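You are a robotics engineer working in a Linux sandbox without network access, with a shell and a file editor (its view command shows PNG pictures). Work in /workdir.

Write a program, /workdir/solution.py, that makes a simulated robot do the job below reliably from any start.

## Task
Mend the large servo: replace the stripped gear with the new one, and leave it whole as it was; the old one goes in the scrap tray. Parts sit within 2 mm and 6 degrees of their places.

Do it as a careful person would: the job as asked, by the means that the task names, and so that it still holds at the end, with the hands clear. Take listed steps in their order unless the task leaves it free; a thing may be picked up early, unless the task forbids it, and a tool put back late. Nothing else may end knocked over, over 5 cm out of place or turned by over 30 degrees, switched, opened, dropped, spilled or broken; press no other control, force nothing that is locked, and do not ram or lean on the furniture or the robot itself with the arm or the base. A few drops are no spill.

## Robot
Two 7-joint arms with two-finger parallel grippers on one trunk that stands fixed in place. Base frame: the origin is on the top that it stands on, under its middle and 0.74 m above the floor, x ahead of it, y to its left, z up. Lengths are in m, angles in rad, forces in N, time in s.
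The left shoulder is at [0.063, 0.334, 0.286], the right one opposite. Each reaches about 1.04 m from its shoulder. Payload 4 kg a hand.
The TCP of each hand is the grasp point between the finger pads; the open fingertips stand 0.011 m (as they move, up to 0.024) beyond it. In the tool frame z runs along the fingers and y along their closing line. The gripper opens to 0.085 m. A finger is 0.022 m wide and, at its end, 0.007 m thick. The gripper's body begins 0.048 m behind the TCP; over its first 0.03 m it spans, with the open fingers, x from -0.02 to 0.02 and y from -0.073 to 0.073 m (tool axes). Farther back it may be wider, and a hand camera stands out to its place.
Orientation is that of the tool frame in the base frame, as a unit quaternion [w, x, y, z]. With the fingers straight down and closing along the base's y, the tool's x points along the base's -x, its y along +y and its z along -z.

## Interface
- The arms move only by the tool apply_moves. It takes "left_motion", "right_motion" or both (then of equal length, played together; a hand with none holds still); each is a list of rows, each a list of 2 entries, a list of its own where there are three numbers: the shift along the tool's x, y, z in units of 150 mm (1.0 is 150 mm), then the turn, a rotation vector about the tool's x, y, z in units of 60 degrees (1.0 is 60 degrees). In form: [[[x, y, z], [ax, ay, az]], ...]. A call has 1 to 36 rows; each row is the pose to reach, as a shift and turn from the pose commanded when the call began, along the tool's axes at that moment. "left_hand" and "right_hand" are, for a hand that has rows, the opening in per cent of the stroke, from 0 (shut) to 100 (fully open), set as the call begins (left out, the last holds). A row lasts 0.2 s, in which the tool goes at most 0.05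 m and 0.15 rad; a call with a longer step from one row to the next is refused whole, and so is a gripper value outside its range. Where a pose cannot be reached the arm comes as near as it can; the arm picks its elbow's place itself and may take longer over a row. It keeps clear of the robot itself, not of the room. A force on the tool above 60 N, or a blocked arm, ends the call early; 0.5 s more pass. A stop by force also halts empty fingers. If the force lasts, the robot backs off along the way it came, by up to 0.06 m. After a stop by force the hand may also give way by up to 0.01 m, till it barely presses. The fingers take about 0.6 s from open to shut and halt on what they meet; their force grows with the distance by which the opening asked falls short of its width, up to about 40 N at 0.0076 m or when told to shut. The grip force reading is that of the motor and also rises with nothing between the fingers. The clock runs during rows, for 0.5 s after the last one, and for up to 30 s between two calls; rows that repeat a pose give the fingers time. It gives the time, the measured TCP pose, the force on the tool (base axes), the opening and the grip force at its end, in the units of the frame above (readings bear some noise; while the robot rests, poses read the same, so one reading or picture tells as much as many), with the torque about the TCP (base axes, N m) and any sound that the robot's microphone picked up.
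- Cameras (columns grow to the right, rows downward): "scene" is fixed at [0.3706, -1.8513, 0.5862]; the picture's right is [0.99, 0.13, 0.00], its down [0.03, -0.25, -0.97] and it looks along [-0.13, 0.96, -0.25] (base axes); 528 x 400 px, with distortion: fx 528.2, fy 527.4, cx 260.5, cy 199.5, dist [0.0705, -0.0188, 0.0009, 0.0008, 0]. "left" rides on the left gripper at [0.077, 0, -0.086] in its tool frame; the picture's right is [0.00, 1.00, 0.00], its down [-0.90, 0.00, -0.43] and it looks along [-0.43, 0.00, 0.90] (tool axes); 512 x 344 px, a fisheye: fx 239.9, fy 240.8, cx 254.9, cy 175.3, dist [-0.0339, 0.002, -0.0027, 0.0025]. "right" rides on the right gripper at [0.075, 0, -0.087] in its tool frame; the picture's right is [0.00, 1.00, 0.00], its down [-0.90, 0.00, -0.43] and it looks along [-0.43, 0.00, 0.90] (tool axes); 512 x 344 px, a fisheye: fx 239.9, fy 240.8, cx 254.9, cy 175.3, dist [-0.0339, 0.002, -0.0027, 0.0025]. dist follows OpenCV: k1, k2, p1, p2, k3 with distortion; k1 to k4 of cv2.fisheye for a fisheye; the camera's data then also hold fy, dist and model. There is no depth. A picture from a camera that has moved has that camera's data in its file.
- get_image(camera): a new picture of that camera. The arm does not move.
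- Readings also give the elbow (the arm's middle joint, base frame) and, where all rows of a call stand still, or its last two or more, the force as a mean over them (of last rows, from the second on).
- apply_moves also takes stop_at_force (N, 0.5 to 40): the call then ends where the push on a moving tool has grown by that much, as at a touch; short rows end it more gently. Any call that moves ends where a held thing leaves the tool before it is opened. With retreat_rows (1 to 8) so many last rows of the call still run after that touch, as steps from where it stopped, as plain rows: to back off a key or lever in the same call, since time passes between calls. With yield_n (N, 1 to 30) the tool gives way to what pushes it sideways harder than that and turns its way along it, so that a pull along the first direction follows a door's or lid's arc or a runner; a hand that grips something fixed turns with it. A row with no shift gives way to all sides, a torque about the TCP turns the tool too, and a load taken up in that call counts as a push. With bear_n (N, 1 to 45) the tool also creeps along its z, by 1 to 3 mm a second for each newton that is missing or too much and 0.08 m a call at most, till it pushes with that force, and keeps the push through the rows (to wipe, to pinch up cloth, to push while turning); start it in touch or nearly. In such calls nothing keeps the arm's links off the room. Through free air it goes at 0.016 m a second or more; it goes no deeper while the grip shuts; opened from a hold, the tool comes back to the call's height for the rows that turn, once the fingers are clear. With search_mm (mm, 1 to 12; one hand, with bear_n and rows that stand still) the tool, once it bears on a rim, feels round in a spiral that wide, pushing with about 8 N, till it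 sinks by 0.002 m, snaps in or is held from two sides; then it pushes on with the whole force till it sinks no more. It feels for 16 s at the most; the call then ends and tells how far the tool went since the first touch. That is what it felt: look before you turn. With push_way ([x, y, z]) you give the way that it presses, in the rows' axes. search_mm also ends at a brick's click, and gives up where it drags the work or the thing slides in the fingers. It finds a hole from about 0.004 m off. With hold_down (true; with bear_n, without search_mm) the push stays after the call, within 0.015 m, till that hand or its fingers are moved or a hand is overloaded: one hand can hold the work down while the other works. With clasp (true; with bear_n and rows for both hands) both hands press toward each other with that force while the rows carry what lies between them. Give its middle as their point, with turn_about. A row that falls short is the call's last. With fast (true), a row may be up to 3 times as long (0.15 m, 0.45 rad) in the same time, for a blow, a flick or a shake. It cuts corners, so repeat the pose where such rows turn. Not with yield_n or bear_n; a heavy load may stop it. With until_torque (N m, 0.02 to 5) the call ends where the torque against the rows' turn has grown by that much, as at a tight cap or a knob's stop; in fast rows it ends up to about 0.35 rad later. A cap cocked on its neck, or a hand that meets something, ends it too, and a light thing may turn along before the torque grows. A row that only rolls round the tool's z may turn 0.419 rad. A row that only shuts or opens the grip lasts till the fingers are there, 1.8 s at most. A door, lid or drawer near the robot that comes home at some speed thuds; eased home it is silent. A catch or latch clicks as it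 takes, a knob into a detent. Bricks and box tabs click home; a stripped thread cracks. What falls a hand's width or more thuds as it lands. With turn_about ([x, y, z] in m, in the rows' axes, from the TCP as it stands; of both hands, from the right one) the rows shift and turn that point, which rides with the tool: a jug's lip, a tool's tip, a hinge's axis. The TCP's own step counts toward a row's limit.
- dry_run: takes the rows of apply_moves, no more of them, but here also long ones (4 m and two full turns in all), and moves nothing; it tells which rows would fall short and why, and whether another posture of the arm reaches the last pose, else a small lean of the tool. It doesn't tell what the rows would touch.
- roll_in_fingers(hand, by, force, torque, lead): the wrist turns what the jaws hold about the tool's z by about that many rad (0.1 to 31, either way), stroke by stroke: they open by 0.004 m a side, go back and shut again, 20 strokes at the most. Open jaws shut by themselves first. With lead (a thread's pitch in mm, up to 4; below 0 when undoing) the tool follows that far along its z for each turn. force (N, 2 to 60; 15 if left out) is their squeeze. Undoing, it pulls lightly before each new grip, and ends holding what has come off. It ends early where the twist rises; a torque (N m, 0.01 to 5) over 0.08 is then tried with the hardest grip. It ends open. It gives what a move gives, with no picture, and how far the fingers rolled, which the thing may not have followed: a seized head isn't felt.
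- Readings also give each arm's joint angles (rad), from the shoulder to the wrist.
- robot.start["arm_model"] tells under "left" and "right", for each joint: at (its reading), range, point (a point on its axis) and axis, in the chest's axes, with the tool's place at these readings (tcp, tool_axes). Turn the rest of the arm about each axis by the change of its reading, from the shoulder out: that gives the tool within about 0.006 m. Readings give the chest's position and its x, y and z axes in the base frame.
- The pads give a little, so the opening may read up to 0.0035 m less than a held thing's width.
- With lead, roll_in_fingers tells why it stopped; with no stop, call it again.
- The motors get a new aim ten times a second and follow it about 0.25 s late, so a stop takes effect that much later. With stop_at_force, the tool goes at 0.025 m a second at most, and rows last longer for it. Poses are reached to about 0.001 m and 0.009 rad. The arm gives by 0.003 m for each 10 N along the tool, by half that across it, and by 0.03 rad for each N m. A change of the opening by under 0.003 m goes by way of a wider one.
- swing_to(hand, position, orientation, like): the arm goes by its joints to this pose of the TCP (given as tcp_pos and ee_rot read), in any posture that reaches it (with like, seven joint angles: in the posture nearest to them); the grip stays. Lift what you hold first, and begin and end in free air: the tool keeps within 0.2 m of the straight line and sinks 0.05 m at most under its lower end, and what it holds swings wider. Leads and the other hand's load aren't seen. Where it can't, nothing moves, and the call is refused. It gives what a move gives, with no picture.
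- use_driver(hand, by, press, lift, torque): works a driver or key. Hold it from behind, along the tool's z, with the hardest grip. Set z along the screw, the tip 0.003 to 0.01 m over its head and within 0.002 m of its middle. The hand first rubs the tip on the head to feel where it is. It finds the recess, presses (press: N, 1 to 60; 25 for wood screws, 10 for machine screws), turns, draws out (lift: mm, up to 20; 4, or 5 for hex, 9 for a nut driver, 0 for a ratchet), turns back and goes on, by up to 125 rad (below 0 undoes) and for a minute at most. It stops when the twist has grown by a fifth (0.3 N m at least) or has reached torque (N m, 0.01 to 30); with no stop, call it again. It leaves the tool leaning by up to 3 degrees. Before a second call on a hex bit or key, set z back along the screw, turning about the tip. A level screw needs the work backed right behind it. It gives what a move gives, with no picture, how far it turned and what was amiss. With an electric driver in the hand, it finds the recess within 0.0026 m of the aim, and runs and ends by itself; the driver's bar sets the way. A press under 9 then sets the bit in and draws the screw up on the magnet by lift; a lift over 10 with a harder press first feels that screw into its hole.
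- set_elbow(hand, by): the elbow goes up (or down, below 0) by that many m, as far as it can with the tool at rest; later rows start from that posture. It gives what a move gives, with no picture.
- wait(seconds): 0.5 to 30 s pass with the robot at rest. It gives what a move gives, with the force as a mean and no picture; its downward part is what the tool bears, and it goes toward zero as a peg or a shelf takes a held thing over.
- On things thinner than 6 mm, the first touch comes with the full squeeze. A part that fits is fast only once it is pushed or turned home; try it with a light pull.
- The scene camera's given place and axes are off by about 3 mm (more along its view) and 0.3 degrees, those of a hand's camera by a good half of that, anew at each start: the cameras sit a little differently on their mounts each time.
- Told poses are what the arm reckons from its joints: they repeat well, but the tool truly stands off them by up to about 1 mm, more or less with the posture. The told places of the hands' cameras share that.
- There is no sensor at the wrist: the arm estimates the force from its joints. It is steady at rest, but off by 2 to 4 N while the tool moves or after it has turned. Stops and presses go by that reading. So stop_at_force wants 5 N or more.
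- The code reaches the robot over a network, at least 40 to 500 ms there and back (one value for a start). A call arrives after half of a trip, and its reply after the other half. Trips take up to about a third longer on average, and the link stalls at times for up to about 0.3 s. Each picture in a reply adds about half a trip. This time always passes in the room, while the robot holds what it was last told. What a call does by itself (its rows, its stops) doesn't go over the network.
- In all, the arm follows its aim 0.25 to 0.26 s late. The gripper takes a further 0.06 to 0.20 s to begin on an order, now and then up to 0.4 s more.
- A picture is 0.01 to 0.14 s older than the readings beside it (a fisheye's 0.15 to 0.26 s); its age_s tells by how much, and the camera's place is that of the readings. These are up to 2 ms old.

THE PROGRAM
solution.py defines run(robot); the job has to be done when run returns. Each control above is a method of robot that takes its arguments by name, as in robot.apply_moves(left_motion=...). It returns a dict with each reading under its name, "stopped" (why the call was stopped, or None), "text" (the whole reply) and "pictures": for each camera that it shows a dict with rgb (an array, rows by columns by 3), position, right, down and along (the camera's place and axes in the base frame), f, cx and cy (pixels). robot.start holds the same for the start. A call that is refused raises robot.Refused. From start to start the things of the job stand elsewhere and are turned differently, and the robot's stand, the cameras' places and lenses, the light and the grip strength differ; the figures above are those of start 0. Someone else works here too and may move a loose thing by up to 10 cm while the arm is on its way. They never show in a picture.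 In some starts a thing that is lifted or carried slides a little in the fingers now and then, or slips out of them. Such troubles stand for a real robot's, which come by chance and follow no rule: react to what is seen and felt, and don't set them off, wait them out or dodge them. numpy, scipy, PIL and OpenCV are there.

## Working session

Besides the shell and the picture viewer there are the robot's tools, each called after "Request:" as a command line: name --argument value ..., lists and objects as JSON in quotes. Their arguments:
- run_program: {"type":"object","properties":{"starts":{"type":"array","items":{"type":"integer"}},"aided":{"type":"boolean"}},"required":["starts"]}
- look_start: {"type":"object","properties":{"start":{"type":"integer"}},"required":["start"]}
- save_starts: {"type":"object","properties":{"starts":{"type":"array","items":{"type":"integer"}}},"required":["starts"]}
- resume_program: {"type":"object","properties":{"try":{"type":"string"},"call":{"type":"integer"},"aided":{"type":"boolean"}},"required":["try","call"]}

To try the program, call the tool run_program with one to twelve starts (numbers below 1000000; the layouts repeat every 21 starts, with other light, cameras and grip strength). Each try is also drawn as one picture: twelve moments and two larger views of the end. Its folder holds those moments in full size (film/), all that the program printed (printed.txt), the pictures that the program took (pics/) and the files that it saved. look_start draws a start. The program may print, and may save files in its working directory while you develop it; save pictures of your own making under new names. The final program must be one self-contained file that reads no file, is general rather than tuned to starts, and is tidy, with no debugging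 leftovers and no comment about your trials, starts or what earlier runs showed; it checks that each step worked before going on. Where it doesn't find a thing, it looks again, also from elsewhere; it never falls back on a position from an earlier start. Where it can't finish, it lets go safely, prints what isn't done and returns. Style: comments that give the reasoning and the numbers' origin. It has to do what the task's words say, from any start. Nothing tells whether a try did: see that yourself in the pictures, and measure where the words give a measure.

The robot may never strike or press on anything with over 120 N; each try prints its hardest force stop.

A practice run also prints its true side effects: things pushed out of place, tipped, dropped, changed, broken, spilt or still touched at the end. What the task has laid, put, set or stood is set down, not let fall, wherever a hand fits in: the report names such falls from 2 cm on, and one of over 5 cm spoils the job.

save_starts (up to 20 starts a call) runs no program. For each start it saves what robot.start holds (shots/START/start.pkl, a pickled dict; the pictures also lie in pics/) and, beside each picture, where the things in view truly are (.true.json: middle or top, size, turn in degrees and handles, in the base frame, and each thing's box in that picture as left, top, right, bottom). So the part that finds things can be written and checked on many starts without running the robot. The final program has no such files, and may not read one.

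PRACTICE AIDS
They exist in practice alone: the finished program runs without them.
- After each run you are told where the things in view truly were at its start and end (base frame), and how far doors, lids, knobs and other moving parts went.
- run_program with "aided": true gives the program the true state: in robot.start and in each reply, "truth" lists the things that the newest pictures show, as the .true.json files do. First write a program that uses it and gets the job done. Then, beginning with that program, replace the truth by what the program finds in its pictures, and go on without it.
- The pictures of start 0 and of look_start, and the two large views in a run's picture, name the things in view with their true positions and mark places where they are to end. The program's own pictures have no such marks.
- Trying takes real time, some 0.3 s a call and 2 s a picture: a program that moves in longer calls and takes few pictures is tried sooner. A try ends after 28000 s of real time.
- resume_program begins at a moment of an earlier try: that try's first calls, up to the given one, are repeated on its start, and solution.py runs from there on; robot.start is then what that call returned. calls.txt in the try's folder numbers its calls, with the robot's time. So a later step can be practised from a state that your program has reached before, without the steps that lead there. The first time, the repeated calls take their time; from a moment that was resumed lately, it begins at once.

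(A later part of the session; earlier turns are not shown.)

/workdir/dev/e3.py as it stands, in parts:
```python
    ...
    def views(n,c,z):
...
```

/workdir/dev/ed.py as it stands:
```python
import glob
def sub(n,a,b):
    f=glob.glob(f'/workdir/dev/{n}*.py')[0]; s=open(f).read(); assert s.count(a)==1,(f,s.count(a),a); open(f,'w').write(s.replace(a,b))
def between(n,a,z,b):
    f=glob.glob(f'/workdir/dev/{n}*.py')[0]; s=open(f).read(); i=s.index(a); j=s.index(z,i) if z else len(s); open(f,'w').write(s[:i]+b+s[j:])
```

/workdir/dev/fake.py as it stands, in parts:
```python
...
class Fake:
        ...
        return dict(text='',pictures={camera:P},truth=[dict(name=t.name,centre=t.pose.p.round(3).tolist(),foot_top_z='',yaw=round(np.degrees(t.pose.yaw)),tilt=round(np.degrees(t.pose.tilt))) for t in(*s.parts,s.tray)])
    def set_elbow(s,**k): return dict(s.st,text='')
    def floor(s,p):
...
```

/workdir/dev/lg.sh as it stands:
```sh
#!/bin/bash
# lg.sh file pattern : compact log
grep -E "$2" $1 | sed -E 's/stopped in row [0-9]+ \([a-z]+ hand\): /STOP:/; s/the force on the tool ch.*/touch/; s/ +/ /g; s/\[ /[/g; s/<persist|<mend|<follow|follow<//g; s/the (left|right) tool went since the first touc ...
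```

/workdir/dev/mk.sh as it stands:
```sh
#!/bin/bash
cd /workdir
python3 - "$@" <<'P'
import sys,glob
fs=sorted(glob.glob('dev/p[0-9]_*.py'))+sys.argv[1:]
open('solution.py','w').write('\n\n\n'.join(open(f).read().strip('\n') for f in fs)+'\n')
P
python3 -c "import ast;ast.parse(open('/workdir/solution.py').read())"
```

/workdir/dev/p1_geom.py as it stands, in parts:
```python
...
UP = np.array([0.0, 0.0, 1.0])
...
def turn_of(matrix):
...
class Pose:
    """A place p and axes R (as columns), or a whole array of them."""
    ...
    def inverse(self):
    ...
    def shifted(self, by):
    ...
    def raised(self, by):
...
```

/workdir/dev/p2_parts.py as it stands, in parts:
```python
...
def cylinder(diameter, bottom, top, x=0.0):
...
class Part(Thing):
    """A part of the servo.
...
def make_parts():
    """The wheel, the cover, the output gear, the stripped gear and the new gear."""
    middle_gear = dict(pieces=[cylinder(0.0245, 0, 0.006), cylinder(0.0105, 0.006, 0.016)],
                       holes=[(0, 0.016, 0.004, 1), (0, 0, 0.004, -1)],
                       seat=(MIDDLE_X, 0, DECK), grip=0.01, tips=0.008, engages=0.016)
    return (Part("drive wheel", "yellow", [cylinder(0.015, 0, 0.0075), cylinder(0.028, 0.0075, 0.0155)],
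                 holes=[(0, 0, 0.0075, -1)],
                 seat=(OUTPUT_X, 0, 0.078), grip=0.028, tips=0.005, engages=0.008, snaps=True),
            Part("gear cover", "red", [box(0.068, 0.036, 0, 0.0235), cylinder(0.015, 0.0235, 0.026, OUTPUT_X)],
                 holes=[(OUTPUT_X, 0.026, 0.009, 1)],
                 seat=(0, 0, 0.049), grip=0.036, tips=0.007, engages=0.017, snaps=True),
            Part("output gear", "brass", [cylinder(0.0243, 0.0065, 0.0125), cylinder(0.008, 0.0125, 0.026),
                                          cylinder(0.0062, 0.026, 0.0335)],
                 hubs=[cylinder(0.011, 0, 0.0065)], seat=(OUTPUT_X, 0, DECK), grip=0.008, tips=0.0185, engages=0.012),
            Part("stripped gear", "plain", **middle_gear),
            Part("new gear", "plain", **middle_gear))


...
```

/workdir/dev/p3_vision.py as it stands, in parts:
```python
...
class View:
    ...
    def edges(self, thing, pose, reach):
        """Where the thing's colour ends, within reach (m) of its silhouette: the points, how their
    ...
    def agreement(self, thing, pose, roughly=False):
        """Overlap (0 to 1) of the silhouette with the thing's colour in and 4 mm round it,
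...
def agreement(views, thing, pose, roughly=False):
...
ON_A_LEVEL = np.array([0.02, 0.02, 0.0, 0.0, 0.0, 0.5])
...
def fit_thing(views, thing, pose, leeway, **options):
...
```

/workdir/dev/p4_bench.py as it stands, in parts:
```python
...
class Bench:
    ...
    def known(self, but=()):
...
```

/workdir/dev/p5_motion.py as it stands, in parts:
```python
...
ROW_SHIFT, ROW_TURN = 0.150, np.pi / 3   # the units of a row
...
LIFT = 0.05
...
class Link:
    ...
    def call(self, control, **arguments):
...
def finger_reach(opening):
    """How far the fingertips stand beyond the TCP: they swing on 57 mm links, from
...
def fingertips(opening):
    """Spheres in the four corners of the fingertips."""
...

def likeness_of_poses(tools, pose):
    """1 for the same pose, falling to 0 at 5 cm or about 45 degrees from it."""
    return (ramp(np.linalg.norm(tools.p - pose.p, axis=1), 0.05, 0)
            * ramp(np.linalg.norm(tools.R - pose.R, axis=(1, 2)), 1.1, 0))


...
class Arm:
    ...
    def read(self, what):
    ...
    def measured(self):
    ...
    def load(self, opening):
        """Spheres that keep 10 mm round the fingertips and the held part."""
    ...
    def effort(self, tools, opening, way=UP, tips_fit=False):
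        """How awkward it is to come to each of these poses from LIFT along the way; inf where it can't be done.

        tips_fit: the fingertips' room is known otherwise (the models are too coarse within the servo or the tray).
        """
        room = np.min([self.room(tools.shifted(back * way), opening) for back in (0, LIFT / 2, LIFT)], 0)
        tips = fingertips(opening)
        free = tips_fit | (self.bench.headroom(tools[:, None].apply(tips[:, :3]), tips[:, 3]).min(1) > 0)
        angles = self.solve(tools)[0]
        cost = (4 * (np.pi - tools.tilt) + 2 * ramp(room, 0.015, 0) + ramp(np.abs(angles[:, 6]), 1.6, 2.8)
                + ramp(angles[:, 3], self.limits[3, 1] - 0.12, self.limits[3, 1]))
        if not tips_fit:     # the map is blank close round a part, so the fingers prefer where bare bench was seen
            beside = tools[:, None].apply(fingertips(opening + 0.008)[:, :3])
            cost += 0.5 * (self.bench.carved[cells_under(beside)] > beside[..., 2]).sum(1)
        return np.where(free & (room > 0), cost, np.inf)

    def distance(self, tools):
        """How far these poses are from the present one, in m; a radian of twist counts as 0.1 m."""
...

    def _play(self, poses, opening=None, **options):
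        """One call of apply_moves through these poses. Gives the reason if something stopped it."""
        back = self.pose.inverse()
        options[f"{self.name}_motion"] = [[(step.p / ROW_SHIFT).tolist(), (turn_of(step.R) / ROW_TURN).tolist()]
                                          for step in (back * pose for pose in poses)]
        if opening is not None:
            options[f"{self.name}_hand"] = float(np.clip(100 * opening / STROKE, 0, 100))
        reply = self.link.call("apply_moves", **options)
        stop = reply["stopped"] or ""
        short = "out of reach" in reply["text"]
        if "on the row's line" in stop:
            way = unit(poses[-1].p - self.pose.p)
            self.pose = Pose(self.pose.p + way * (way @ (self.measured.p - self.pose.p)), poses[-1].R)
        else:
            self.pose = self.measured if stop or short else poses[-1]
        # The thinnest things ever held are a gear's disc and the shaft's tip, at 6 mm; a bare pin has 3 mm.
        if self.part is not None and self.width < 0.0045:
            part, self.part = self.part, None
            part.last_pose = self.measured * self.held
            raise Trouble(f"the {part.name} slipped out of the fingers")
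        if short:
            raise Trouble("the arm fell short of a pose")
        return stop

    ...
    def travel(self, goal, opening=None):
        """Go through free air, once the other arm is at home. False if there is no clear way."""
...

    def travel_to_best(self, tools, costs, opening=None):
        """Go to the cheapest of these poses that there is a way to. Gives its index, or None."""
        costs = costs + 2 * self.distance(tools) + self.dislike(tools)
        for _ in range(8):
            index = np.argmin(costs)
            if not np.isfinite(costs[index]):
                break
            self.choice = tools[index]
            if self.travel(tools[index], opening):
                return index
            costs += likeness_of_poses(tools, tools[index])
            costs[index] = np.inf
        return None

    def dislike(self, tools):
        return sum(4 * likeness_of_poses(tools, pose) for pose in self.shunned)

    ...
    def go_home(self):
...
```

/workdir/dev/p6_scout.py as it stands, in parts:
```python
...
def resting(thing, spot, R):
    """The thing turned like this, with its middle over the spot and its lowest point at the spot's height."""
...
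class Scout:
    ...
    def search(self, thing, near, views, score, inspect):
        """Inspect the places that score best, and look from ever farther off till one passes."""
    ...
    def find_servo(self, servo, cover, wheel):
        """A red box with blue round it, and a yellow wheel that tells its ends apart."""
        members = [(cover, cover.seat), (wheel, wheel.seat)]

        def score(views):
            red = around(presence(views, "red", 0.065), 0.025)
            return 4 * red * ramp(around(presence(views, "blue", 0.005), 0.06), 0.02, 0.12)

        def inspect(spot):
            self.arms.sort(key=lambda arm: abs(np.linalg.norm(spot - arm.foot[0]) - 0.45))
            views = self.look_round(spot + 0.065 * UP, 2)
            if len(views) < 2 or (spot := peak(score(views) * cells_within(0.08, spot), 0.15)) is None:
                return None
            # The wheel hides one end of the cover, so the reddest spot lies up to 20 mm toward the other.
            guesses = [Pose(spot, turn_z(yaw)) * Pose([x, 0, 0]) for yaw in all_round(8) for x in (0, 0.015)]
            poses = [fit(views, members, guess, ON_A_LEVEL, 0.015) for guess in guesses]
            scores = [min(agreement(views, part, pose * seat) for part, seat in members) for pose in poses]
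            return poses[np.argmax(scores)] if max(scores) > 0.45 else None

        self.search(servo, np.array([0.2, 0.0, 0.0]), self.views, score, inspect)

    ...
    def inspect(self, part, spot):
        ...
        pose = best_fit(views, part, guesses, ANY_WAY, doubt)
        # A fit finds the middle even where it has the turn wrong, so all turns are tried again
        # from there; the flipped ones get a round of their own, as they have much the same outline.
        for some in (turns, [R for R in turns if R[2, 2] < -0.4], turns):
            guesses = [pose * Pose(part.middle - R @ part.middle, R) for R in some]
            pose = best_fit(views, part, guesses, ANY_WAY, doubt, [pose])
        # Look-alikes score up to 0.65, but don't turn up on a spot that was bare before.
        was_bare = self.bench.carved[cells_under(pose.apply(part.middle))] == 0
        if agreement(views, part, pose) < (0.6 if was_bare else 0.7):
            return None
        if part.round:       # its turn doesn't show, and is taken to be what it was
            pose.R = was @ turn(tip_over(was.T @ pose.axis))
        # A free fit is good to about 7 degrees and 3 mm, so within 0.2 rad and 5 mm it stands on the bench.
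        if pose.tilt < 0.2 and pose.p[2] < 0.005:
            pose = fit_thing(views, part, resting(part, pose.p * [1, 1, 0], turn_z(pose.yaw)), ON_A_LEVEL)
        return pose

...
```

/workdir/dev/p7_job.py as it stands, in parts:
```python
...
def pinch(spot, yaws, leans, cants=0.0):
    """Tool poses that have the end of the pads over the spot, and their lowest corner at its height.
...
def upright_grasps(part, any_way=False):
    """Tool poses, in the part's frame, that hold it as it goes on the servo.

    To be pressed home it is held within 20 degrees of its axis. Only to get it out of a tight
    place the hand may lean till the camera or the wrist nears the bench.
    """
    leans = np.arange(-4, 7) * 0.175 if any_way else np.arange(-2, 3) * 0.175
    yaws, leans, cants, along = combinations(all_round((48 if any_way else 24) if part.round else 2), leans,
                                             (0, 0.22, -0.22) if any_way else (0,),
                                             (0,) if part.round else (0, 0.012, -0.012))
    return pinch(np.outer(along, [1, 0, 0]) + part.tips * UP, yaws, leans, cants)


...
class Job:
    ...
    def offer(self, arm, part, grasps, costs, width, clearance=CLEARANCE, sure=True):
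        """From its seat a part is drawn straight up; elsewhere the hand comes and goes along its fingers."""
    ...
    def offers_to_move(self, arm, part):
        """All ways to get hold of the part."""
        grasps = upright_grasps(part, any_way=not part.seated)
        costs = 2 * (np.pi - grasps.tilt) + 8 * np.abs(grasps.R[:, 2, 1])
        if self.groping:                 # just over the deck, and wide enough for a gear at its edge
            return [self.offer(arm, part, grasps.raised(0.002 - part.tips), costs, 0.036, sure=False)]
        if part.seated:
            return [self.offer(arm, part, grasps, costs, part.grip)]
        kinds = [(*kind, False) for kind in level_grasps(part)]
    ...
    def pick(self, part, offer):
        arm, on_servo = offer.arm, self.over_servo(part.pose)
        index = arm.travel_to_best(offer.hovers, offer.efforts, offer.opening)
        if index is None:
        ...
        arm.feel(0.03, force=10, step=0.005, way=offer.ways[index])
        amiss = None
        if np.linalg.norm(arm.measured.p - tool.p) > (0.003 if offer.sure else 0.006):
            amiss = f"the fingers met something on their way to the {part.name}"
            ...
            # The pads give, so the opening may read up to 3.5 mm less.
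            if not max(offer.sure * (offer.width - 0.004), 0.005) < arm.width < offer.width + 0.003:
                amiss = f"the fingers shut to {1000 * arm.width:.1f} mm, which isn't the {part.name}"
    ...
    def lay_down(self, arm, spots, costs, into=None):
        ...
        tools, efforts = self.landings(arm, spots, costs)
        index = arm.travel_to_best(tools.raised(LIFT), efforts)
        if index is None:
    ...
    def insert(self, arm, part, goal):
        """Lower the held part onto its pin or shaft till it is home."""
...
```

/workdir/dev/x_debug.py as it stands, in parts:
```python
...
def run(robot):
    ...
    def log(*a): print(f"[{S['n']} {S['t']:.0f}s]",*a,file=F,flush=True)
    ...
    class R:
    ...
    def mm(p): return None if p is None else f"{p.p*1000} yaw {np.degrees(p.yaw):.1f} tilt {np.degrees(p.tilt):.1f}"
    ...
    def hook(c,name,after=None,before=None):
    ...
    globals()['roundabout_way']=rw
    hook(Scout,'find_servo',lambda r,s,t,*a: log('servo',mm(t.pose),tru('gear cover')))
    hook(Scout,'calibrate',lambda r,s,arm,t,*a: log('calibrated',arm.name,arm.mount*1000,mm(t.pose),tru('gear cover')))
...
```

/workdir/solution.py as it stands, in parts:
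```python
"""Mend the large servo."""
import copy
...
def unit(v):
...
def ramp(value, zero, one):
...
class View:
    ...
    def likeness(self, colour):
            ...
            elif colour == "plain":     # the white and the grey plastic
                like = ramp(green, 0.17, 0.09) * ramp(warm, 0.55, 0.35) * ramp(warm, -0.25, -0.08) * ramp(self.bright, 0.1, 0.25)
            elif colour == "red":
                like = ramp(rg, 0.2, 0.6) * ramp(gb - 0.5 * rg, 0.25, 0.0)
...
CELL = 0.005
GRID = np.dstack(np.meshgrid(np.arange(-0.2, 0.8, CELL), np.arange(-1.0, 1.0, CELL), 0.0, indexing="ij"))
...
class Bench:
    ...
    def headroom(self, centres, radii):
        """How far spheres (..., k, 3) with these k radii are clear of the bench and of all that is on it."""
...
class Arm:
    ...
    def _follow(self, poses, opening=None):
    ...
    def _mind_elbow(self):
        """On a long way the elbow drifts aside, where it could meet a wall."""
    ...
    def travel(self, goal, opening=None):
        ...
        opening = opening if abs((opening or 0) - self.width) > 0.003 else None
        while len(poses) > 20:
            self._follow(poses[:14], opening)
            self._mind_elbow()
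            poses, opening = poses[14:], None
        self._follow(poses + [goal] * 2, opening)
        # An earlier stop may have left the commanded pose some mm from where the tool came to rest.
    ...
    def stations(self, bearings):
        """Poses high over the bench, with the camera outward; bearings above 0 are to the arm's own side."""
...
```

View /tmp/v.png

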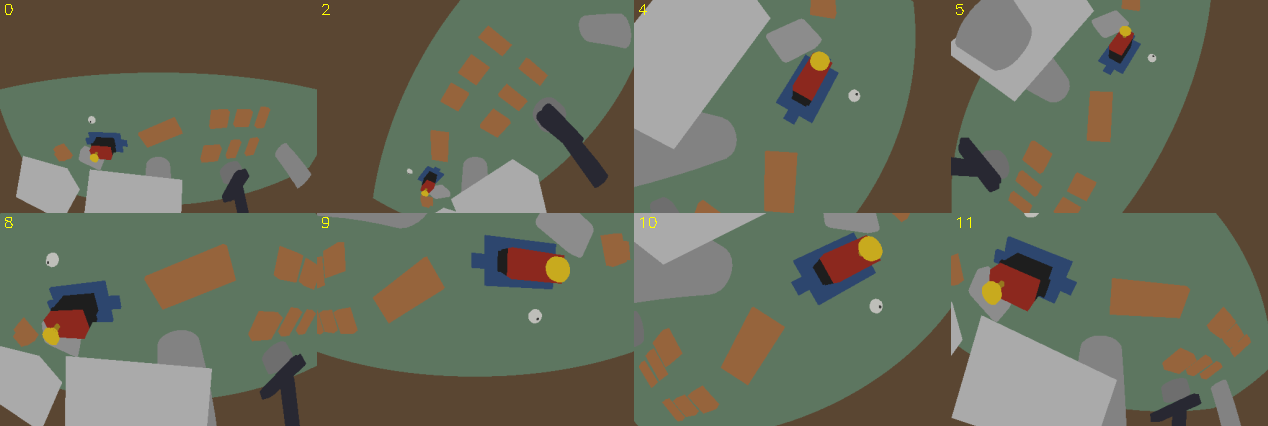

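```bash
cd /workdir && cat > /tmp/m.py <<'EOF'
exec(open('/workdir/dev/off.py').read())
V=load('runs/020_start173/views.pkl'); last=None
for i,P in enumerate(V):
    t=[t['centre'] for t in P['truth'] if t['name']=='drive wheel']; b=P['poses'].get('drive wheel')
    s=(t,b and b[0].round(3).tolist())
    if t and s!=last: print(i,P['call'],s); last=s
EOF
python3 /tmp/m.py; grep -m2 'TROUBLE the arm fell' runs/020_start176/log.txt | cut -c1-400; ls runs/020_start176; sed -n 67,69p runs/020_start176/calls.txt | cut -c1-300;  dev/lg.sh runs/020_start176/log.txt 'slide<pick' 200 | tail -4
```

```text
0 5 ([[0.127, 0.014, 0.086]], None)
8 27 ([[0.127, 0.014, 0.086]], [0.126, 0.016, 0.078])
9 29 ([[0.127, 0.014, 0.086]], [0.127, 0.014, 0.078])
15 52 ([[0.307, -0.038, 0.008]], None)
19 60 ([[0.307, -0.038, 0.008]], [0.307, -0.038, 0.016])
20 73 ([[0.245, 0.118, 0.008]], None)
24 83 ([[0.245, 0.118, 0.008]], [0.244, 0.118, 0.017])
25 95 ([[0.18, 0.157, 0.014]], None)
29 106 ([[0.18, 0.157, 0.014]], [0.185, 0.151, 0.014])
30 118 ([[0.254, 0.121, 0.008]], None)
34 127 ([[0.254, 0.121, 0.008]], [0.253, 0.121, 0.0])
54 226 ([[0.261, 0.213, 0.008]], [0.253, 0.121, 0.0])
[68 149s] TROUBLE the arm fell short of a pose | []
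[73 158s] TROUBLE the arm fell short of a pose | []
calls.txt
film
film.png
log.txt
pics
printed.txt
solution.py
views.pkl
67 147.5 s apply_moves
68 149.2 s apply_moves
69 151.2 s apply_moves
[108] r slide<pick 2 [49.5 74.2 54.8] yaw -145.4 tilt 138.2 err [0.5 0. 0.7] F [-8.9 2.7 -6.2] w 48.4 elb 92 q 1.09 -0.46 0.07 1.49 2.27
[114] r slide<pick 2 [44.9 62.8 58.7] yaw 60.0 tilt 154.0 err [-0.2 -0.5 -0.2] F [9.2 -2.7 8.2] w 48.4 elb 52 q 0.83 0.31 -0.41 1.20 -0.10
[120] r slide<pick 2 [49.2 74.5 54.5] yaw -145.3 tilt 138.7 err [0.2 0.7 0.4] F [-9.5 3.9 -7.3] w 48.4 elb 94 q 1.09 -0.47 0.08 1.48 2.26
[126] r slide<pick 2 [45.3 63.3 59.5] yaw 59.9 tilt 153.9 err [0.2 0.3 0.6] F [9.4 -3.4 7. ] w 48.4 elb 49 q 0.83 0.29 -0.39 1.20 -0.12
```

```bash
cd /workdir && dev/lg.sh runs/020_start168/log.txt 'TROUBLE the fingers|feel<pick|confirm|DROP' 180 | grep -B2 'TROUBLE' | sed -n '1,6p;19,24p'; echo; dev/lg.sh runs/020_start178/log.txt 'TROUBLE the fingers|feel<pick|confirm|DROP' 180 | grep -B2 'TROUBLE' | grep -v 'TROUBLE the fingers met' | head -14
```

```text
[168] confirm stripped gear True [212.4 -177.2 12.9] yaw 32.3 tilt 114.6 match 0.86 sight 1.00 TRUE [.217, -.181, .008] z [-0.01, .027] yaw 31.0 tilt 122
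[170] l feel<pick<take 7 [227.4 -189.6 48.7] yaw -42.2 tilt 146.0 err [-0.8 -0.5 0.2] F [-2.5 2. 1. ] w 44.9 elb 23 q 1.26 0.26 -0.46 1.79 -0.28 STOP:touch
[171] TROUBLE the fingers met something on their way to the stripped gear
[190] confirm stripped gear True [211.8 -177.4 12.6] yaw 33.4 tilt 117.0 match 0.86 sight 1.00 TRUE [.217, -.181, .008] z [-0.01, .027] yaw 31.0 tilt 122
[192] l feel<pick<take 7 [219.3 -183.1 45.5] yaw -38.2 tilt 163.3 err [-0.1 0.1 0.1] F [-1.7 -0.1 -0.5] w 44.9 elb 44 q 1.00 0.30 -0.40 1.28 -0.28 STOP:touch
[193] TROUBLE the fingers met something on their way to the stripped gear
[308] confirm stripped gear True [211.4 -177.3 12.5] yaw 33.8 tilt 116.4 match 0.85 sight 1.00 TRUE [.217, -.181, .008] z [-0.01, .027] yaw 31.0 tilt 122
[310] l feel<pick<take 7 [219.7 -184.2 41. ] yaw 142.5 tilt 154.3 err [-0.4 -0. 0.2] F [-0.3 1. 1. ] w 44.9 elb 107 q 1.21 -0.68 0.36 1.49 2.39 STOP:touch
[311] TROUBLE the fingers met something on their way to the stripped gear
--
[346] confirm new gear True [74.2 -227.8 5.4] yaw 0.1 tilt 20.5 match 0.90 sight 1.00 TRUE [.071, -.227, .012] z [-.001, .025] yaw 65.0 tilt 22
[348] l feel<pick<take 6 [65.7 -225.6 39.5] yaw -147.5 tilt 161.2 err [-0. -1.1 0.7] F [1.4 -0.1 0.9] w 29.7 elb 60 q 0.77 -0.28 0.34 0.28 0.74

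[63] confirm drive wheel True [293.1 -83.6 15.2] yaw -128.3 tilt 91.9 match 0.87 sight 1.00 TRUE [.299, -.089, .014] z [-.003, 0.03] yaw -131.0 tilt 90
[65] r feel<pick<take 6 [303. -90.5 43. ] yaw -67.8 tilt 179.9 err [0.8 0.1 -0. ] F [0.1 0. 0.8] w 48.3 elb 33 q 0.56 0.24 -0.31 0.41 -1.64 STOP:touch
[81] confirm drive wheel True [292.3 -83.3 16.1] yaw -131.1 tilt 93.3 match 0.87 sight 1.00 TRUE [.299, -.089, .014] z [-.003, 0.03] yaw -131.0 tilt 90
[83] r feel<pick<take 6 [298.1 -88.5 35.7] yaw -40.2 tilt 154.1 err [0.1 -0.3 -0.1] F [-0.3 2.7 1. ] w 48.3 elb 81 q 0.70 0.45 0.35 0.45 -2.16
[85] TROUBLE the fingers shut to 31.6 mm, which isn't the drive wheel
[97] confirm drive wheel True [293.5 -81.8 16.1] yaw -125.4 tilt 95.2 match 0.83 sight 1.00 TRUE [0.3, -.087, .014] z [-.003, 0.03] yaw -127.0 tilt 90
[99] r feel<pick<take 6 [301.8 -90.8 45. ] yaw -94.0 tilt 171.1 err [0.8 0.2 0. ] F [-2. 2.2 0.6] w 44.3 elb 6 q 0.52 0.07 -0.64 0.25 -1.69 STOP:touch
[112] confirm drive wheel True [293.4 -81.5 15.9] yaw -126.4 tilt 91.7 match 0.90 sight 1.00 TRUE [0.3, -.087, .014] z [-.003, 0.03] yaw -127.0 tilt 90
[114] r feel<pick<take 6 [302.4 -86. 44.2] yaw -51.0 tilt 171.3 err [1.4 0.2 0.1] F [0.7 0. 1.9] w 49.1 elb 41 q 0.58 0.28 -0.01 0.44 -1.77 STOP:touch
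[128] confirm drive wheel True [293.9 -82.4 15.6] yaw -129.1 tilt 91.3 match 0.89 sight 1.00 TRUE [0.3, -.087, .014] z [-.003, 0.03] yaw -127.0 tilt 90
[130] r feel<pick<take 6 [301.9 -87.2 43.8] yaw 126.2 tilt 171.5 err [0.6 0.3 0. ] F [0.6 -1.7 2.3] w 49.7 elb 71 q 0.62 -0.37 0.69 0.57 0.64 STOP:touch
--
[274] confirm stripped gear True [188.6 -39.4 6.9] yaw -99.2 tilt 34.8 match 0.86 sight 0.95 TRUE [.189, -.036, .016] z [.008, .024] yaw -108.0 tilt 0
[276] r feel<pick<take 6 [195.7 -23.1 54.8] yaw 88.0 tilt 160.1 err [1.1 0.9 0.2] F [1.2 -1.8 3.2] w 30.8 elb 81 q 0.70 -0.40 0.01 0.76 0.50 STOP:touch
```

```bash
cd /workdir && dev/lg.sh runs/020_start168/log.txt 'pick|confirm|best_fit' 170 | awk -F'[][]' '$2>=345 && $2<=368' ; cat > dev/x_t.py <<'EOF'
def _test(robot):
    J=Job.__new__(Job); st=robot.start; import re
    T=Pose(np.array(st['right_tcp_pos']),Rotation.from_quat(np.roll(st['right_ee_rot'],-1)).as_matrix())
    def dry(G):
        s=T.inverse()*G
        r=robot.dry_run(right_motion=[[(s.p/ROW_SHIFT).tolist(),(turn_of(s.R)/ROW_TURN).tolist()]])
        return r
    r=dry(T.shifted(.03*T.axis)); print(list(r), r['text'][:600])
    print(dry(T.shifted(-.03*T.axis))['text'][:300])
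    for r in (.05,.06,.07,.08,.09):
        line=''
        for lean in (.2,.45,.7,.95):
            for dy in (0,.5,-.5):
                b=np.arctan2(47,35); G=pinch(np.array([r*np.cos(b),r*np.sin(b),.005]),np.array([b+dy+np.pi]),np.array([lean]))[0]
                H=pinch(np.array([r*np.cos(b),r*np.sin(b),.005]),np.array([b+dy]),np.array([-lean]))[0]
                line+=''.join('x' if 'out of reach' in (t:=dry(X)['text']) or 'short' in t else '.' for X in (G,H))+' '
            line+='| '
        print(r,line)
EOF
dev/mk.sh dev/x_debug.py dev/x_t.py
```

```text
[346] confirm new gear True [74.2 -227.8 5.4] yaw 0.1 tilt 20.5 match 0.90 sight 1.00 TRUE [.071, -.227, .012] z [-.001, .025] yaw 65.0 tilt 22
[347] l slide<pick 2 [67.5 -215.5 67.8] yaw -147.5 tilt 161.3 err [-0.3 -0.4 0.6] F [0.3 0.6 -1.2] w 29.7 elb 62 q 0.71 -0.31 0.32 0.34 0.76
[348] l feel<pick<take 6 [65.7 -225.6 39.5] yaw -147.5 tilt 161.2 err [-0. -1.1 0.7] F [1.4 -0.1 0.9] w 29.7 elb 60 q 0.77 -0.28 0.34 0.28 0.74
[349] l set_fingers<pick 3 [65.6 -225.5 39.3] yaw -147.5 tilt 161.2 err [-0.1 -1. 0.5] F [1.5 -0.2 1. ] w 0.0 elb 60 q 0.77 -0.28 0.34 0.28 0.74
[350] l set_fingers<pick 3 [65.6 -225.5 39.3] yaw -147.5 tilt 161.2 err [-0.1 -1. 0.5] F [1.4 0.1 1. ] w 29.9 elb 60 q 0.77 -0.28 0.34 0.28 0.74
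[363] best_fit new gear [43.6 -184. 0.6] yaw 179.8 tilt 1.0 match 1.00 TRUE [.044, -.183, .008] z [0.0, .016] yaw 64.0 tilt 0
[364] l travel<pick 14 [48.1 -138.7 214.7] yaw -97.1 tilt 171.4 err [-0.8 0.5 -0.3] F [0. 0.7 0.2] w 30.4 elb 13 q 0.44 -0.06 -0.14 1.06 0.26
[365] l travel<pick 21 [62.4 -178.6 81. ] yaw 14.5 tilt 160.1 err [-0.6 0.2 -0.3] F [-0.6 0. 0.8] w 30.4 elb 41 q 0.73 0.27 -0.70 0.89 -1.08
[366] confirm new gear True [42.4 -183.6 0. ] yaw -0.2 tilt 0.0 match 0.95 sight 1.00 TRUE [.044, -.183, .008] z [0.0, .016] yaw 64.0 tilt 0
[367] l slide<pick 2 [54.9 -179.8 62.5] yaw 14.5 tilt 160.1 err [-0.4 0.4 0. ] F [-0.7 0.5 1.2] w 30.4 elb 40 q 0.76 0.25 -0.72 0.84 -1.07
[368] l feel<pick<mount 6 [44.7 -182.3 34.1] yaw 14.5 tilt 160.1 err [-0.6 0.5 -0.2] F [1.4 -0.2 0.1] w 30.4 elb 35 q 0.81 0.22 -0.76 0.78 -1.04
```

Request:
resume_program --try "020_start176" --call 67 --aided true

```text
start 176: the program ran to its end; ended at 176 s after 122 calls; force stops 0; side effects: none; picture: runs/021_start176/film.png
truly, at the start (base frame, m): new gear middle [0.204, 0.071, 0.008], turned -47.0 degrees; gear cover middle [0.127, 0.03, 0.062], turned -90.0 degrees; drive wheel middle [0.127, 0.014, 0.086], turned -90.0 degrees; scrap top [0.11, -0.124, 0.004], turned -65.0 degrees; leaflet middle [0.446, 0.055, 0.133], turned -92.0 degrees; trackball ball middle [0.281, -0.053, 0.025], turned 150.0 degrees; small dish middle [0.281, -0.053, 0.011], turned -113.0 degrees; position card middle [0.416, -0.435, 0.124], turned -90.0 degrees; small dish middle [0.177, 0.42, 0.011], turned -90.0 degrees; scrap tray middle [0.11, -0.124, 0.012], turned -65.0 degrees; gear holder middle [0.13, 0.189, 0.011], turned -104.0 degrees
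truly, at the end (base frame, m): new gear middle [0.204, 0.071, 0.008], turned -47.0 degrees; output gear middle [0.127, 0.015, 0.069], turned -90.0 degrees; gear cover middle [0.127, 0.03, 0.062], turned -90.0 degrees; drive wheel middle [0.035, 0.047, 0.008], turned -63.0 degrees; scrap top [0.11, -0.124, 0.004], turned -65.0 degrees; gear holder middle [0.13, 0.189, 0.011], turned -104.0 degrees; scrap tray middle [0.11, -0.124, 0.012], turned -65.0 degrees; trackball ball middle [0.281, -0.053, 0.025], turned 150.0 degrees; small dish middle [0.281, -0.053, 0.011], turned -113.0 degrees; puzzle piece middle [0.167, 0.615, 0.009], turned -88.0 degrees; puzzle piece middle [0.027, 0.615, 0.009], turned -93.0 degrees; puzzle piece middle [0.167, 0.518, 0.009], turned 179.0 degrees; puzzle piece middle [0.027, 0.421, 0.009], turned -177.0 degrees; puzzle piece middle [0.027, 0.518, 0.009], turned -1.0 degrees; small dish middle [0.177, 0.42, 0.011], turned -90.0 degrees; leaflet middle [0.446, 0.055, 0.133], turned -92.0 degrees
['stopped', 'text', 'right hand would fall short', 'truth', 'pictures'] right hand would fall short: row 1 (row 1: the arm would meet the robot's body; short by 0.011 m and 0.0 rad; no clear posture reaches the last pose from here; it does with the tool turned by [0.017, -0.419, 0.314] rad about the base axes)
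every row is in reach
0.05 xx xx xx | xx xx xx | xx xx xx | xx xx xx | 
0.06 xx xx xx | .x xx xx | .x xx xx | .x xx xx | 
0.07 xx xx xx | .x .x xx | .x xx xx | .x xx xx | 
0.08 .x .x .x | .x .x .x | .x xx .x | .x xx .x | 
0.09 .x .x .x | .x .x .x | .. xx .x | .x xx .x |
```

```bash
cd /workdir && cat > /tmp/e.py <<'EOF'
import sys,re; sys.path.insert(0,'/workdir/dev')
from ed import *
between('p5','''    def travel_to_best(self''','''    def dislike(''','''    def refuses(self, pose):
        """Close by its own body, the robot knows better than the model what it can't reach."""
        reply = self.link.call("dry_run", **{f"{self.name}_motion": self._rows([pose])})
        return "no clear posture reaches" in reply["text"]

    def travel_to_best(self, tools, costs, opening=None, onward=None):
        """Go to the cheapest of these poses that there is a way to, and from which the
        onward pose can be reached. Gives its index, or None."""
        costs = costs + 2 * self.distance(tools) + self.dislike(tools)
        patience = 40
        while patience > 0 and np.isfinite(costs.min()):
            index = np.argmin(costs)
            self.choice = tools[index]
            self.other.go_home()
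            if onward is not None and self.refuses(onward[index]):
                patience -= 1
            elif self.travel(tools[index], opening):
                return index
            else:
                patience -= 8            # a search for a way that isn't there takes seconds
            costs += 2 * likeness_of_poses(tools, tools[index])
            costs[index] = np.inf
        return None

''')
between('p5','''    def _play(self''','''        if opening is not None:''','''    def _rows(self, poses):
        steps = [self.pose.inverse() * pose for pose in poses]
        return [[(step.p / ROW_SHIFT).tolist(), (turn_of(step.R) / ROW_TURN).tolist()] for step in steps]

    def _play(self, poses, opening=None, **options):
        """One call of apply_moves through these poses. Gives the reason if something stopped it."""
        options[f"{self.name}_motion"] = self._rows(poses)
''')
sub('p5','''def likeness_of_poses''','''def finger_pads(opening):
    """Spheres along the pads' edges. Their backs thicken from 7 mm at the end to 16 mm at 40 mm from it."""
    return np.array([(x, side * (opening / 2 + radius), finger_reach(opening) - back, radius)
                     for back, radius in ((0.011, 0.0045), (0.02, 0.006)) for x in (-0.006, 0.006) for side in (-1, 1)])


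def likeness_of_poses''')
sub('p5','''        tips = fingertips(opening)
        free''','''        tips = np.vstack([fingertips(opening), finger_pads(opening)])
        free''')
sub('p5','cost += 0.5 * (self.bench.carved','cost += 2 * (self.bench.carved')
sub('p7','arm.travel_to_best(offer.hovers, offer.efforts, offer.opening)','arm.travel_to_best(offer.hovers, offer.efforts, offer.opening, part.pose * offer.grasps)')
sub('p7','index = arm.travel_to_best(tools.raised(LIFT), efforts)','index = arm.travel_to_best(tools.raised(LIFT), efforts, onward=tools)')
sub('p7','''        costs = 2 * (np.pi - grasps.tilt) + 8 * np.abs(grasps.R[:, 2, 1])
''','''        # With a lean or a cant, less of the pads lies on the part.
        costs = 6 * (np.pi - grasps.tilt) + 14 * np.abs(grasps.R[:, 2, 1])
''')
sub('p7','+ part.tips * UP, yaws, leans, cants)','+ (part.tips - 0.001 * any_way) * UP, yaws, leans, cants)')
sub('p7','< arm.width < offer.width + 0.003:','< arm.width < offer.width + leeway:')
sub('p7','''        amiss = None
        if np.linalg.norm(arm.measured.p - tool.p) > (0.003 if offer.sure else 0.006):''','''        amiss, leeway = None, 0.003 if offer.sure else 0.006
        if np.linalg.norm(arm.measured.p - tool.p) > leeway:''')
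sub('p2','Part("output gear", "brass", [cylinder(0.0243, 0.0065, 0.0125), cylinder(0.008, 0.0125, 0.026),\n                                          cyl','Part("output gear", "yellow", [cylinder(0.0243, 0.0065, 0.0125), cylinder(0.008, 0.0125, 0.026),\n                                           cyl')
sub('p6','''        if agreement(views, part, pose) < (0.6 if was_bare else 0.7):
            return None
''','''        match = agreement(views, part, pose)
        if match < (0.6 if was_bare else 0.7):
            return None
        # The wheel and the brass gear have one colour, and someone may have moved the other one here.
        for other in self.bench.known(but=[part]):
            if other.colour == part.colour == "yellow" and not other.seated:
                standing = fit_thing(views, other, resting(other, spot, other.pose.R), ON_A_LEVEL)
                if agreement(views, other, standing) > match:
                    other.pose = standing
                    return None
''')
EOF
python3 /tmp/e.py; sed -i 's/    def set_elbow(s,\*\*k)/    def dry_run(s,**k): return dict(text="")\n&/' dev/fake.py
python3 - <<'EOF'
import sys; sys.path.insert(0,'/workdir/dev')
from ed import *
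sub('x_debug',"    hook(Scout,'find_servo'","    hook(Arm,'refuses',lambda r,s,p: r and log('  refuses',mm(p),s.link.readings['text'][24:130]))\n    hook(Scout,'find_servo'")
EOF
cat runs/020*/log.txt | grep -oE 'elb [0-9]+' | awk '{print int($2/30)*30}' | sort -n | uniq -c | tr '\n' ';'; grep -hE 'elb (1[5-9].|2..) ' runs/020*/log.txt | sed -E 's/ +/ /g' | cut -c1-200 | head; grep -h in_tray runs/020*/log.txt | awk '{print $4}' | sort | uniq -c; python3 dev/replay.py 020
```

```text
    932 0;    686 30;    438 60;    106 90;     70 120;     16 150;      5 180;      1 210;      1 240;[71 140s] l follow<travel<lay_down 14 [ 227.2 -230.2 73.6] yaw -42.1 tilt 139.2 err [-0.1 -1.2 0.7] F [ 0.8 0.5 -0.6] w 27.9 elb 161 q 0.97 -0.72 -0.31 0.29 0.18
[179 350s] l follow<travel<look_at 4 [ 220.5 -179.7 94.6] yaw -120.5 tilt 179.6 err [ 0.5 0.3 -0.4] F [-1.8 0.8 -1.5] w 84.7 elb 2 q 0.74 0.02 -0.03 0.91 0.86
[414 790s] l follow<travel<look_at 18 [299.1 15.2 94.9] yaw -119.9 tilt 179.9 err [-0.9 0.2 -0.1] F [ 0.6 1.4 -1.1] w 85.0 elb 157 q 0.69 -0.86 0.72 0.83 0.49
[467 890s] l follow<travel<pick 14 [154. -80.7 80.5] yaw 178.9 tilt 160.0 err [0.5 0.5 0.2] F [ 1.5 -1. -1.9] w 56.1 elb 178 q 0.87 -0.87 0.39 0.88 1.61
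[515 996s] l follow<slide<insert 1 [ 122.7 -214.7 87.5] yaw -90.5 tilt 160.3 err [0.8 0.5 0.4] F [-1.2 0. -1.4] w 36.1 elb 2 q 0.63 0.04 -0.23 0.34 0.36
[22 57s] l follow<travel<look_at 20 [174. 520.3 149.7] yaw -60.0 tilt 179.9 err [ 0.2 -0.1 -0.3] F [-1.6 2.2 4.9] w 85.0 elb 2 q 0.06 0.30 -0.03 0.67 2.12
[127 310s] l follow<travel<look_at 18 [275.3 604.4 95.4] yaw -29.9 tilt 179.9 err [ 0.3 -0.6 0.4] F [-3.1 1.5 3.6] w 85.0 elb 192 q 0.70 -1.05 0.85 0.84 0.57
[166 410s] l follow<travel<look_at 18 [245.5 689.3 94.4] yaw 149.9 tilt 179.6 err [ 0.5 -0.7 -0.6] F [ 3.4 -2.1 -3.3] w 85.0 elb 152 q 0.67 0.92 -0.71 0.85 -0.82
[279 642s] l follow<travel<look_at 14 [173.6 519.5 140.5] yaw 45.0 tilt 179.8 err [ 0.5 -0.4 -0.5] F [-0.7 -1.2 0.2] w 85.0 elb 2 q 0.09 0.23 -0.04 0.63 0.30
[299 690s] l follow<slide<back_off 11 [305.6 507.6 81.5] yaw 59.2 tilt 169.9 err [ 0.1 -0.7 -0.3] F [ 1.2 -1. -1. ] w 36.0 elb 2 q 0.48 0.03 -0.11 0.70 -0.24
     14 False
     12 True
020/178 v74 stripped 3.4s m 0.83 err [-1.  2. -3.] tilt 0+36
110 cases 1 bad; false matches ['0.73', '0.73', '0.74', '0.74', '0.74'] true ['0.79', '0.82', '0.82', '0.83', '0.85', '0.85']
```

```bash
cd /workdir && cat > /tmp/e.py <<'EOF'
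import sys,re; sys.path.insert(0,'/workdir/dev')
from ed import *
sub('p5','''        while len(poses) > 20:
            self._follow(poses[:14], opening)
            self._mind_elbow()
            poses, opening = poses[14:], None
''','''        while len(poses) > 15:
            self._follow(poses[:11], opening)
            self._mind_elbow()
            poses, opening = poses[11:], None
''')
sub('p1','"""Mend the large servo."""','''"""Mend the large servo: put the new gear in place of the stripped one.

The order is the leaflet's: the drive wheel, the gear cover and the output gear come off and are
set on the bench, the stripped gear goes into the scrap tray, the new gear goes on its pin, and
the rest goes back in reverse.

Things are found by fitting their silhouettes to the hand cameras' pictures. The same pictures
give a map of the free air, and the arms move only within that. Parts are set down and seated by
touch, and are known to be fast by the sound of their snap. A step that fails a check is begun
again from a new look, which is also how a part is got back that has slipped or been moved.

Lengths are in m, angles in rad, and places in the base frame unless something else is said.
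"""''')
sub('p3','''                like = ramp(green, 0.17, 0.09) * ramp(warm, 0.55, 0.35) * ramp(warm, -0.25, -0.08) * ramp(self.bright, 0.1, 0.25)
''','''                like = (ramp(green, 0.17, 0.09) * ramp(warm, 0.55, 0.35) * ramp(warm, -0.25, -0.08)
                        * ramp(self.bright, 0.1, 0.25))
''')
sub('p6','''        self.search(servo, np.array([0.2, 0.0, 0.0]), self.views, score, inspect)''','''        # The search spreads from the middle of what both arms reach.
        middle = np.mean([arm.stations(-65).p for arm in self.arms], 0) * [1, 1, 0]
        self.search(servo, middle, self.views, score, inspect)''')
EOF
python3 /tmp/e.py; dev/mk.sh; awk 'length>120{print FILENAME":"FNR": "$0}' dev/p*.py; python3 -m pyflakes solution.py 2>&1 | head; wc solution.py; sed -n '1,135p' dev/p6_scout.py
```

```text
dev/p6_scout.py:273:             xx, yy, xy = (ndimage.gaussian_filter(shade, 1.5, order, mode="nearest") for order in ((2, 0), (0, 2), (1, 1)))
dev/p7_job.py:194:         costs = [(offer.efforts + offer.arm.dislike(offer.hovers)).min() + 8 * arms.index(offer.arm) for offer in offers]
dev/p7_job.py:206:         bare = np.any(self.scout.bare, 0) & (self.bench.headroom(GRID[:, :, None] + 0.008 * UP, np.zeros(1))[..., 0] > 0)
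python3.13: No module named pyflakes
 1776 11172 91077 solution.py
# ======================================================================
# Finding things
# ======================================================================

def presence(views, colour, level):
    """For each cell, how much of this colour the views show at this height over it; near views count most."""
    total, weights = 0.0, 2.0
    for view in views:
        points = GRID + level * UP
        pixels = view.project(points)
        weight = sample(view.seen, pixels) / ((points - view.position) ** 2).sum(2) ** 1.5
        total, weights = total + weight * sample(view.likeness(colour), pixels), weights + weight
    return total / weights


def peak(score, least):
    """The place that scores highest, or None if even that is under the least."""
    return GRID.reshape(-1, 3)[np.argmax(score)] if score.max() > least else None


def cells_within(radius, spot):
    """The cells this near to the spot."""
    return np.linalg.norm((GRID - spot)[..., :2], axis=2) < radius


def resting(thing, spot, R):
    """The thing turned like this, with its middle over the spot and its lowest point at the spot's height."""
    return Pose(spot - (R @ thing.middle) * [1, 1, 0] - (thing.corners @ R[2]).min() * UP, R)


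def lowest(thing, pose):
    return pose.apply(thing.corners)[:, 2].min()


def best_fit(views, thing, guesses, leeway, doubt=lambda pose: 0.0, rivals=()):
    """Fit the most promising guesses. Gives the best of them and the rivals."""
    guesses = sorted(guesses, key=lambda pose: doubt(pose) - agreement(views, thing, pose, roughly=True))
    poses = [fit_thing(views, thing, pose, leeway) for pose in guesses[:10]]
    return max([*rivals, *poses], key=lambda pose: agreement(views, thing, pose) - doubt(pose))


def ways_to_lie(part):
    """Turns of the part, such that a fit gets to any other from one of them."""
    if part.round:
        return [np.eye(3), turn_y(np.pi)] + [turn_z(yaw) @ turn_y(tilt)
                                             for yaw in all_round(8) for tilt in (0.5, 1.0, 1.57, 2.1, 2.6)]
    skews = [0 * UP, 0.52 * UP, -0.52 * UP, [0.78, 0, 0], [0, 0.78, 0]]
    return [turn(skew) @ R for skew in skews for R in Rotation.create_group("O").as_matrix()]


class Scout:
    """Takes the pictures, keeps the map up to date and finds the things."""

    def __init__(self, link, bench, arms):
        self.link, self.bench, self.arms = link, bench, arms
        self.views, self.bare = [], []   # the newest views, and the cells that the last three showed bare

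    def look(self, arm):
        picture = self.link.call("get_image", camera=arm.name)["pictures"][arm.name]
        view = View(picture, arm.measured, arm.width, arm.mount, self.bench.bare_points(),
                    TRUNK + [arm.foot, arm.other.foot])
        self.views, self.bare = self.views[-11:] + [view], self.bare[-2:] + [self.bench.carve(view)]
        return view

    def survey(self):
        """Both hands look at the bench from high up, and find out where they can wait."""
        # No wall stands in the robot, or between its arms and where its hands are.
        self.bench.pillars = [0 * UP] + [arm.foot[0] for arm in self.arms]
        for arm in self.arms:
            self.bench.no_wall_between(arm.foot[0] + cylinder(0.28, 0, 0))
            self.bench.no_wall_between(arm.stations(0).p + cylinder(0.24, 0, 0))
            self.bench.no_wall_between(arm.pose.p + cylinder(0.22, 0, 0))
        # The arm on whose side both hands stand has to make way first.
        order = sorted(self.arms, key=lambda arm: -arm.side * (arm.pose.p[1] + arm.other.pose.p[1]))
        for arm in order:
            arm.travel(arm.stations(0), STROKE)
        for arm in order:
            self.look(arm)
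        for arm in order:
            arm.choose_home()
        for arm in order:
            if arm.travel(arm.stations(-55)):
                self.look(arm.other)     # which is at home now
                self.look(arm)

    def look_at(self, arm, point, earlier=()):
        """A close view of the point, from another side than the earlier ones. None if there is none."""
        yaw, lean, away, aside = combinations(all_round(12), (0, -0.25, 0.25, 0.6), (0.085, 0.13, 0.2, 0.3),
                                              ((0, 0), (0.06, 0), (0, 0.07), (0, -0.07)))
        axes = tool_down(yaw, lean)
        tools = Pose(point - Pose(0 * UP, axes).apply(np.c_[aside, away]), axes)
        sights = unit(tools.apply(CAMERA_IN_TOOL) - point)
        rays = point + sights[:, None] * np.linspace(0.03, 0.15, 7)[:, None]
        hidden = self.bench.headroom(rays, np.full(7, 0.008)) < 0
        for a, b, radius in TRUNK + [arm.foot, arm.other.foot]:
            hidden |= distance_to_segment(rays, a, b) < radius + 0.01
        cost = 12 * away + 3 * np.abs(lean) + 12 * np.hypot(*aside.T) + 2 * hidden.any(1) + 0.5 * hidden.sum(1)
        for view in earlier:
            apart = np.linalg.norm(sights - unit(view.position - point), axis=1)
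            cost += 2 * ramp(apart, 0.6, 0) + 2 * ramp(np.abs(wrap(yaw - view.tool.yaw)), np.pi / 2, 0)
        opening = STROKE if arm.part is None else None
        cost[arm.room(tools, STROKE, arm.load(opening or arm.width)) < 0.005] = np.inf
        return None if arm.travel_to_best(tools, cost, opening) is None else self.look(arm)

    def look_round(self, point, count):
        """So many close views of the point, by the first arm that gets there."""
        views = []
        for arm in self.arms:
            while len(views) < count and (view := self.look_at(arm, point, views)):
                views.append(view)
        return views

    def search(self, thing, near, views, score, inspect):
        """Inspect the places that score best, and look from ever farther off till one passes."""
        lookouts = GRID[::30, ::30][self.bench.indoors[::30, ::30]]
        lookouts = [near * [1, 1, 0], *lookouts[np.argsort(np.linalg.norm(lookouts - near, axis=1))[:12]]]
        tried, fresh = [], []
        while len(tried) < 12:
            # The pictures of parts on the leaflet lie on something tall; what has fallen, on a spot seen bare.
            likely = (ramp(around(self.bench.heights() < 0.13, 0.1), 0.3, 0.7)
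                      * (1 + 0.5 * around(self.bench.carved == 0, 0.01))
                      * ramp(np.linalg.norm(GRID - near, axis=2), 1.5, 0.1))
            for spot in tried:
                likely[cells_within(0.03, spot)] *= 0.35
            # A faint spot is worth a close look only once the wide looks have shown nothing better.
            spot = peak(score(views) * likely, 0.2 + 0.015 * len(lookouts)) if views else None
            if spot is not None:
                tried.append(spot)
                thing.pose = inspect(spot)
                if thing.pose is not None:
                    return
            elif lookouts:
                views = fresh = fresh[-1:] + self.look_round(lookouts.pop(0) + 0.07 * UP, 1)
            else:
                break
```

```bash
cd /workdir && cat > /tmp/e.py <<'EOF'
import sys,re; sys.path.insert(0,'/workdir/dev')
from ed import *
sub('p6','''            xx, yy, xy = (ndimage.gaussian_filter(shade, 1.5, order, mode="nearest") for order in ((2, 0), (0, 2), (1, 1)))
''','''            xx, yy, xy = (ndimage.gaussian_filter(shade, 1.5, order, mode="nearest")
                          for order in ((2, 0), (0, 2), (1, 1)))
''')
sub('p7','''.min() + 8 * arms.index(offer.arm) for offer in offers]''','''.min() + 8 * arms.index(offer.arm)
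                 for offer in offers]''')
sub('p7','''        bare = np.any(self.scout.bare, 0) & (self.bench.headroom(GRID[:, :, None] + 0.008 * UP, np.zeros(1))[..., 0] > 0)
        clear = CELL * ndimage.distance_transform_edt(bare)[::4, ::4]
''','''        free = self.bench.headroom(GRID[:, :, None] + 0.008 * UP, np.zeros(1))[..., 0] > 0
        clear = CELL * ndimage.distance_transform_edt(free & np.any(self.scout.bare, 0))[::4, ::4]
''')
sub('p6','''            apart = np.linalg.norm(sights - unit(view.position - point), axis=1)
            cost += 2 * ramp(apart, 0.6, 0)''','''            parallax = np.linalg.norm(sights - unit(view.position - point), axis=1)
            cost += 2 * ramp(parallax, 0.6, 0)''')
sub('p6','arm.travel_to_best(tools, cost, opening) is None','arm.travel_to_best(tools, cost, opening, tools) is None')
EOF
python3 /tmp/e.py; dev/mk.sh; python3 dev/fake.py $(seq 0 20) | cut -c1-120; python3 - <<'EOF'
import ast,re,collections
s=open('/workdir/solution.py').read(); t=ast.parse(s)
names=[n.name for n in ast.walk(t) if isinstance(n,(ast.FunctionDef,ast.ClassDef))]+[n.id for n in ast.walk(t) if isinstance(n,ast.Name) and isinstance(n.ctx,ast.Store)]+[n.attr for n in ast.walk(t) if isinstance(n,ast.Attribute) and isinstance(n.ctx,ast.Store)]
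print('unused',{n for n in names if len(re.findall(r'\b%s\b'%n,s))<2})
EOF
cp solution.py keep/v5.py
```

```text
0(0) OK 320s cpu 22 pics 38 carries 9 Done 
1(1) OK 273s cpu 14 pics 32 carries 8 Done 
2(2) OK 276s cpu 12 pics 34 carries 8 Done 
3(3) OK 288s cpu 19 pics 34 carries 9 Done 
4(4) OK 270s cpu 14 pics 32 carries 8 Done 
5(5) OK 311s cpu 15 pics 32 carries 8 Done 
6(6) OK 283s cpu 15 pics 32 carries 8 Done 
7(7) OK 266s cpu 17 pics 32 carries 8 Done 
8(8) OK 264s cpu 13 pics 32 carries 8 Done 
9(9) OK 256s cpu 11 pics 32 carries 8 Done 
10(10) OK 261s cpu 14 pics 33 carries 8 Done 
11(11) OK 307s cpu 17 pics 37 carries 9 Done 
12(12) OK 307s cpu 16 pics 39 carries 9 Done 
13(13) OK 260s cpu 12 pics 33 carries 8 Done 
14(14) OK 270s cpu 11 pics 32 carries 8 Done 
15(15) OK 301s cpu 13 pics 32 carries 8 Done 
16(16) OK 296s cpu 14 pics 32 carries 8 Done 
17(17) OK 270s cpu 16 pics 33 carries 9 Done 
18(18) OK 281s cpu 16 pics 33 carries 9 Done 
19(19) OK 264s cpu 11 pics 32 carries 8 Done 
20(20) OK 279s cpu 12 pics 33 carries 8 Done 
unused {'run', '__mul__', '__getitem__', 'UPRIGHT'}
```

```bash
cd /workdir && sed -i '/^UPRIGHT = /d' dev/p3_vision.py && dev/mk.sh && cp solution.py keep/v5.py
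```

```text
(no output)
```

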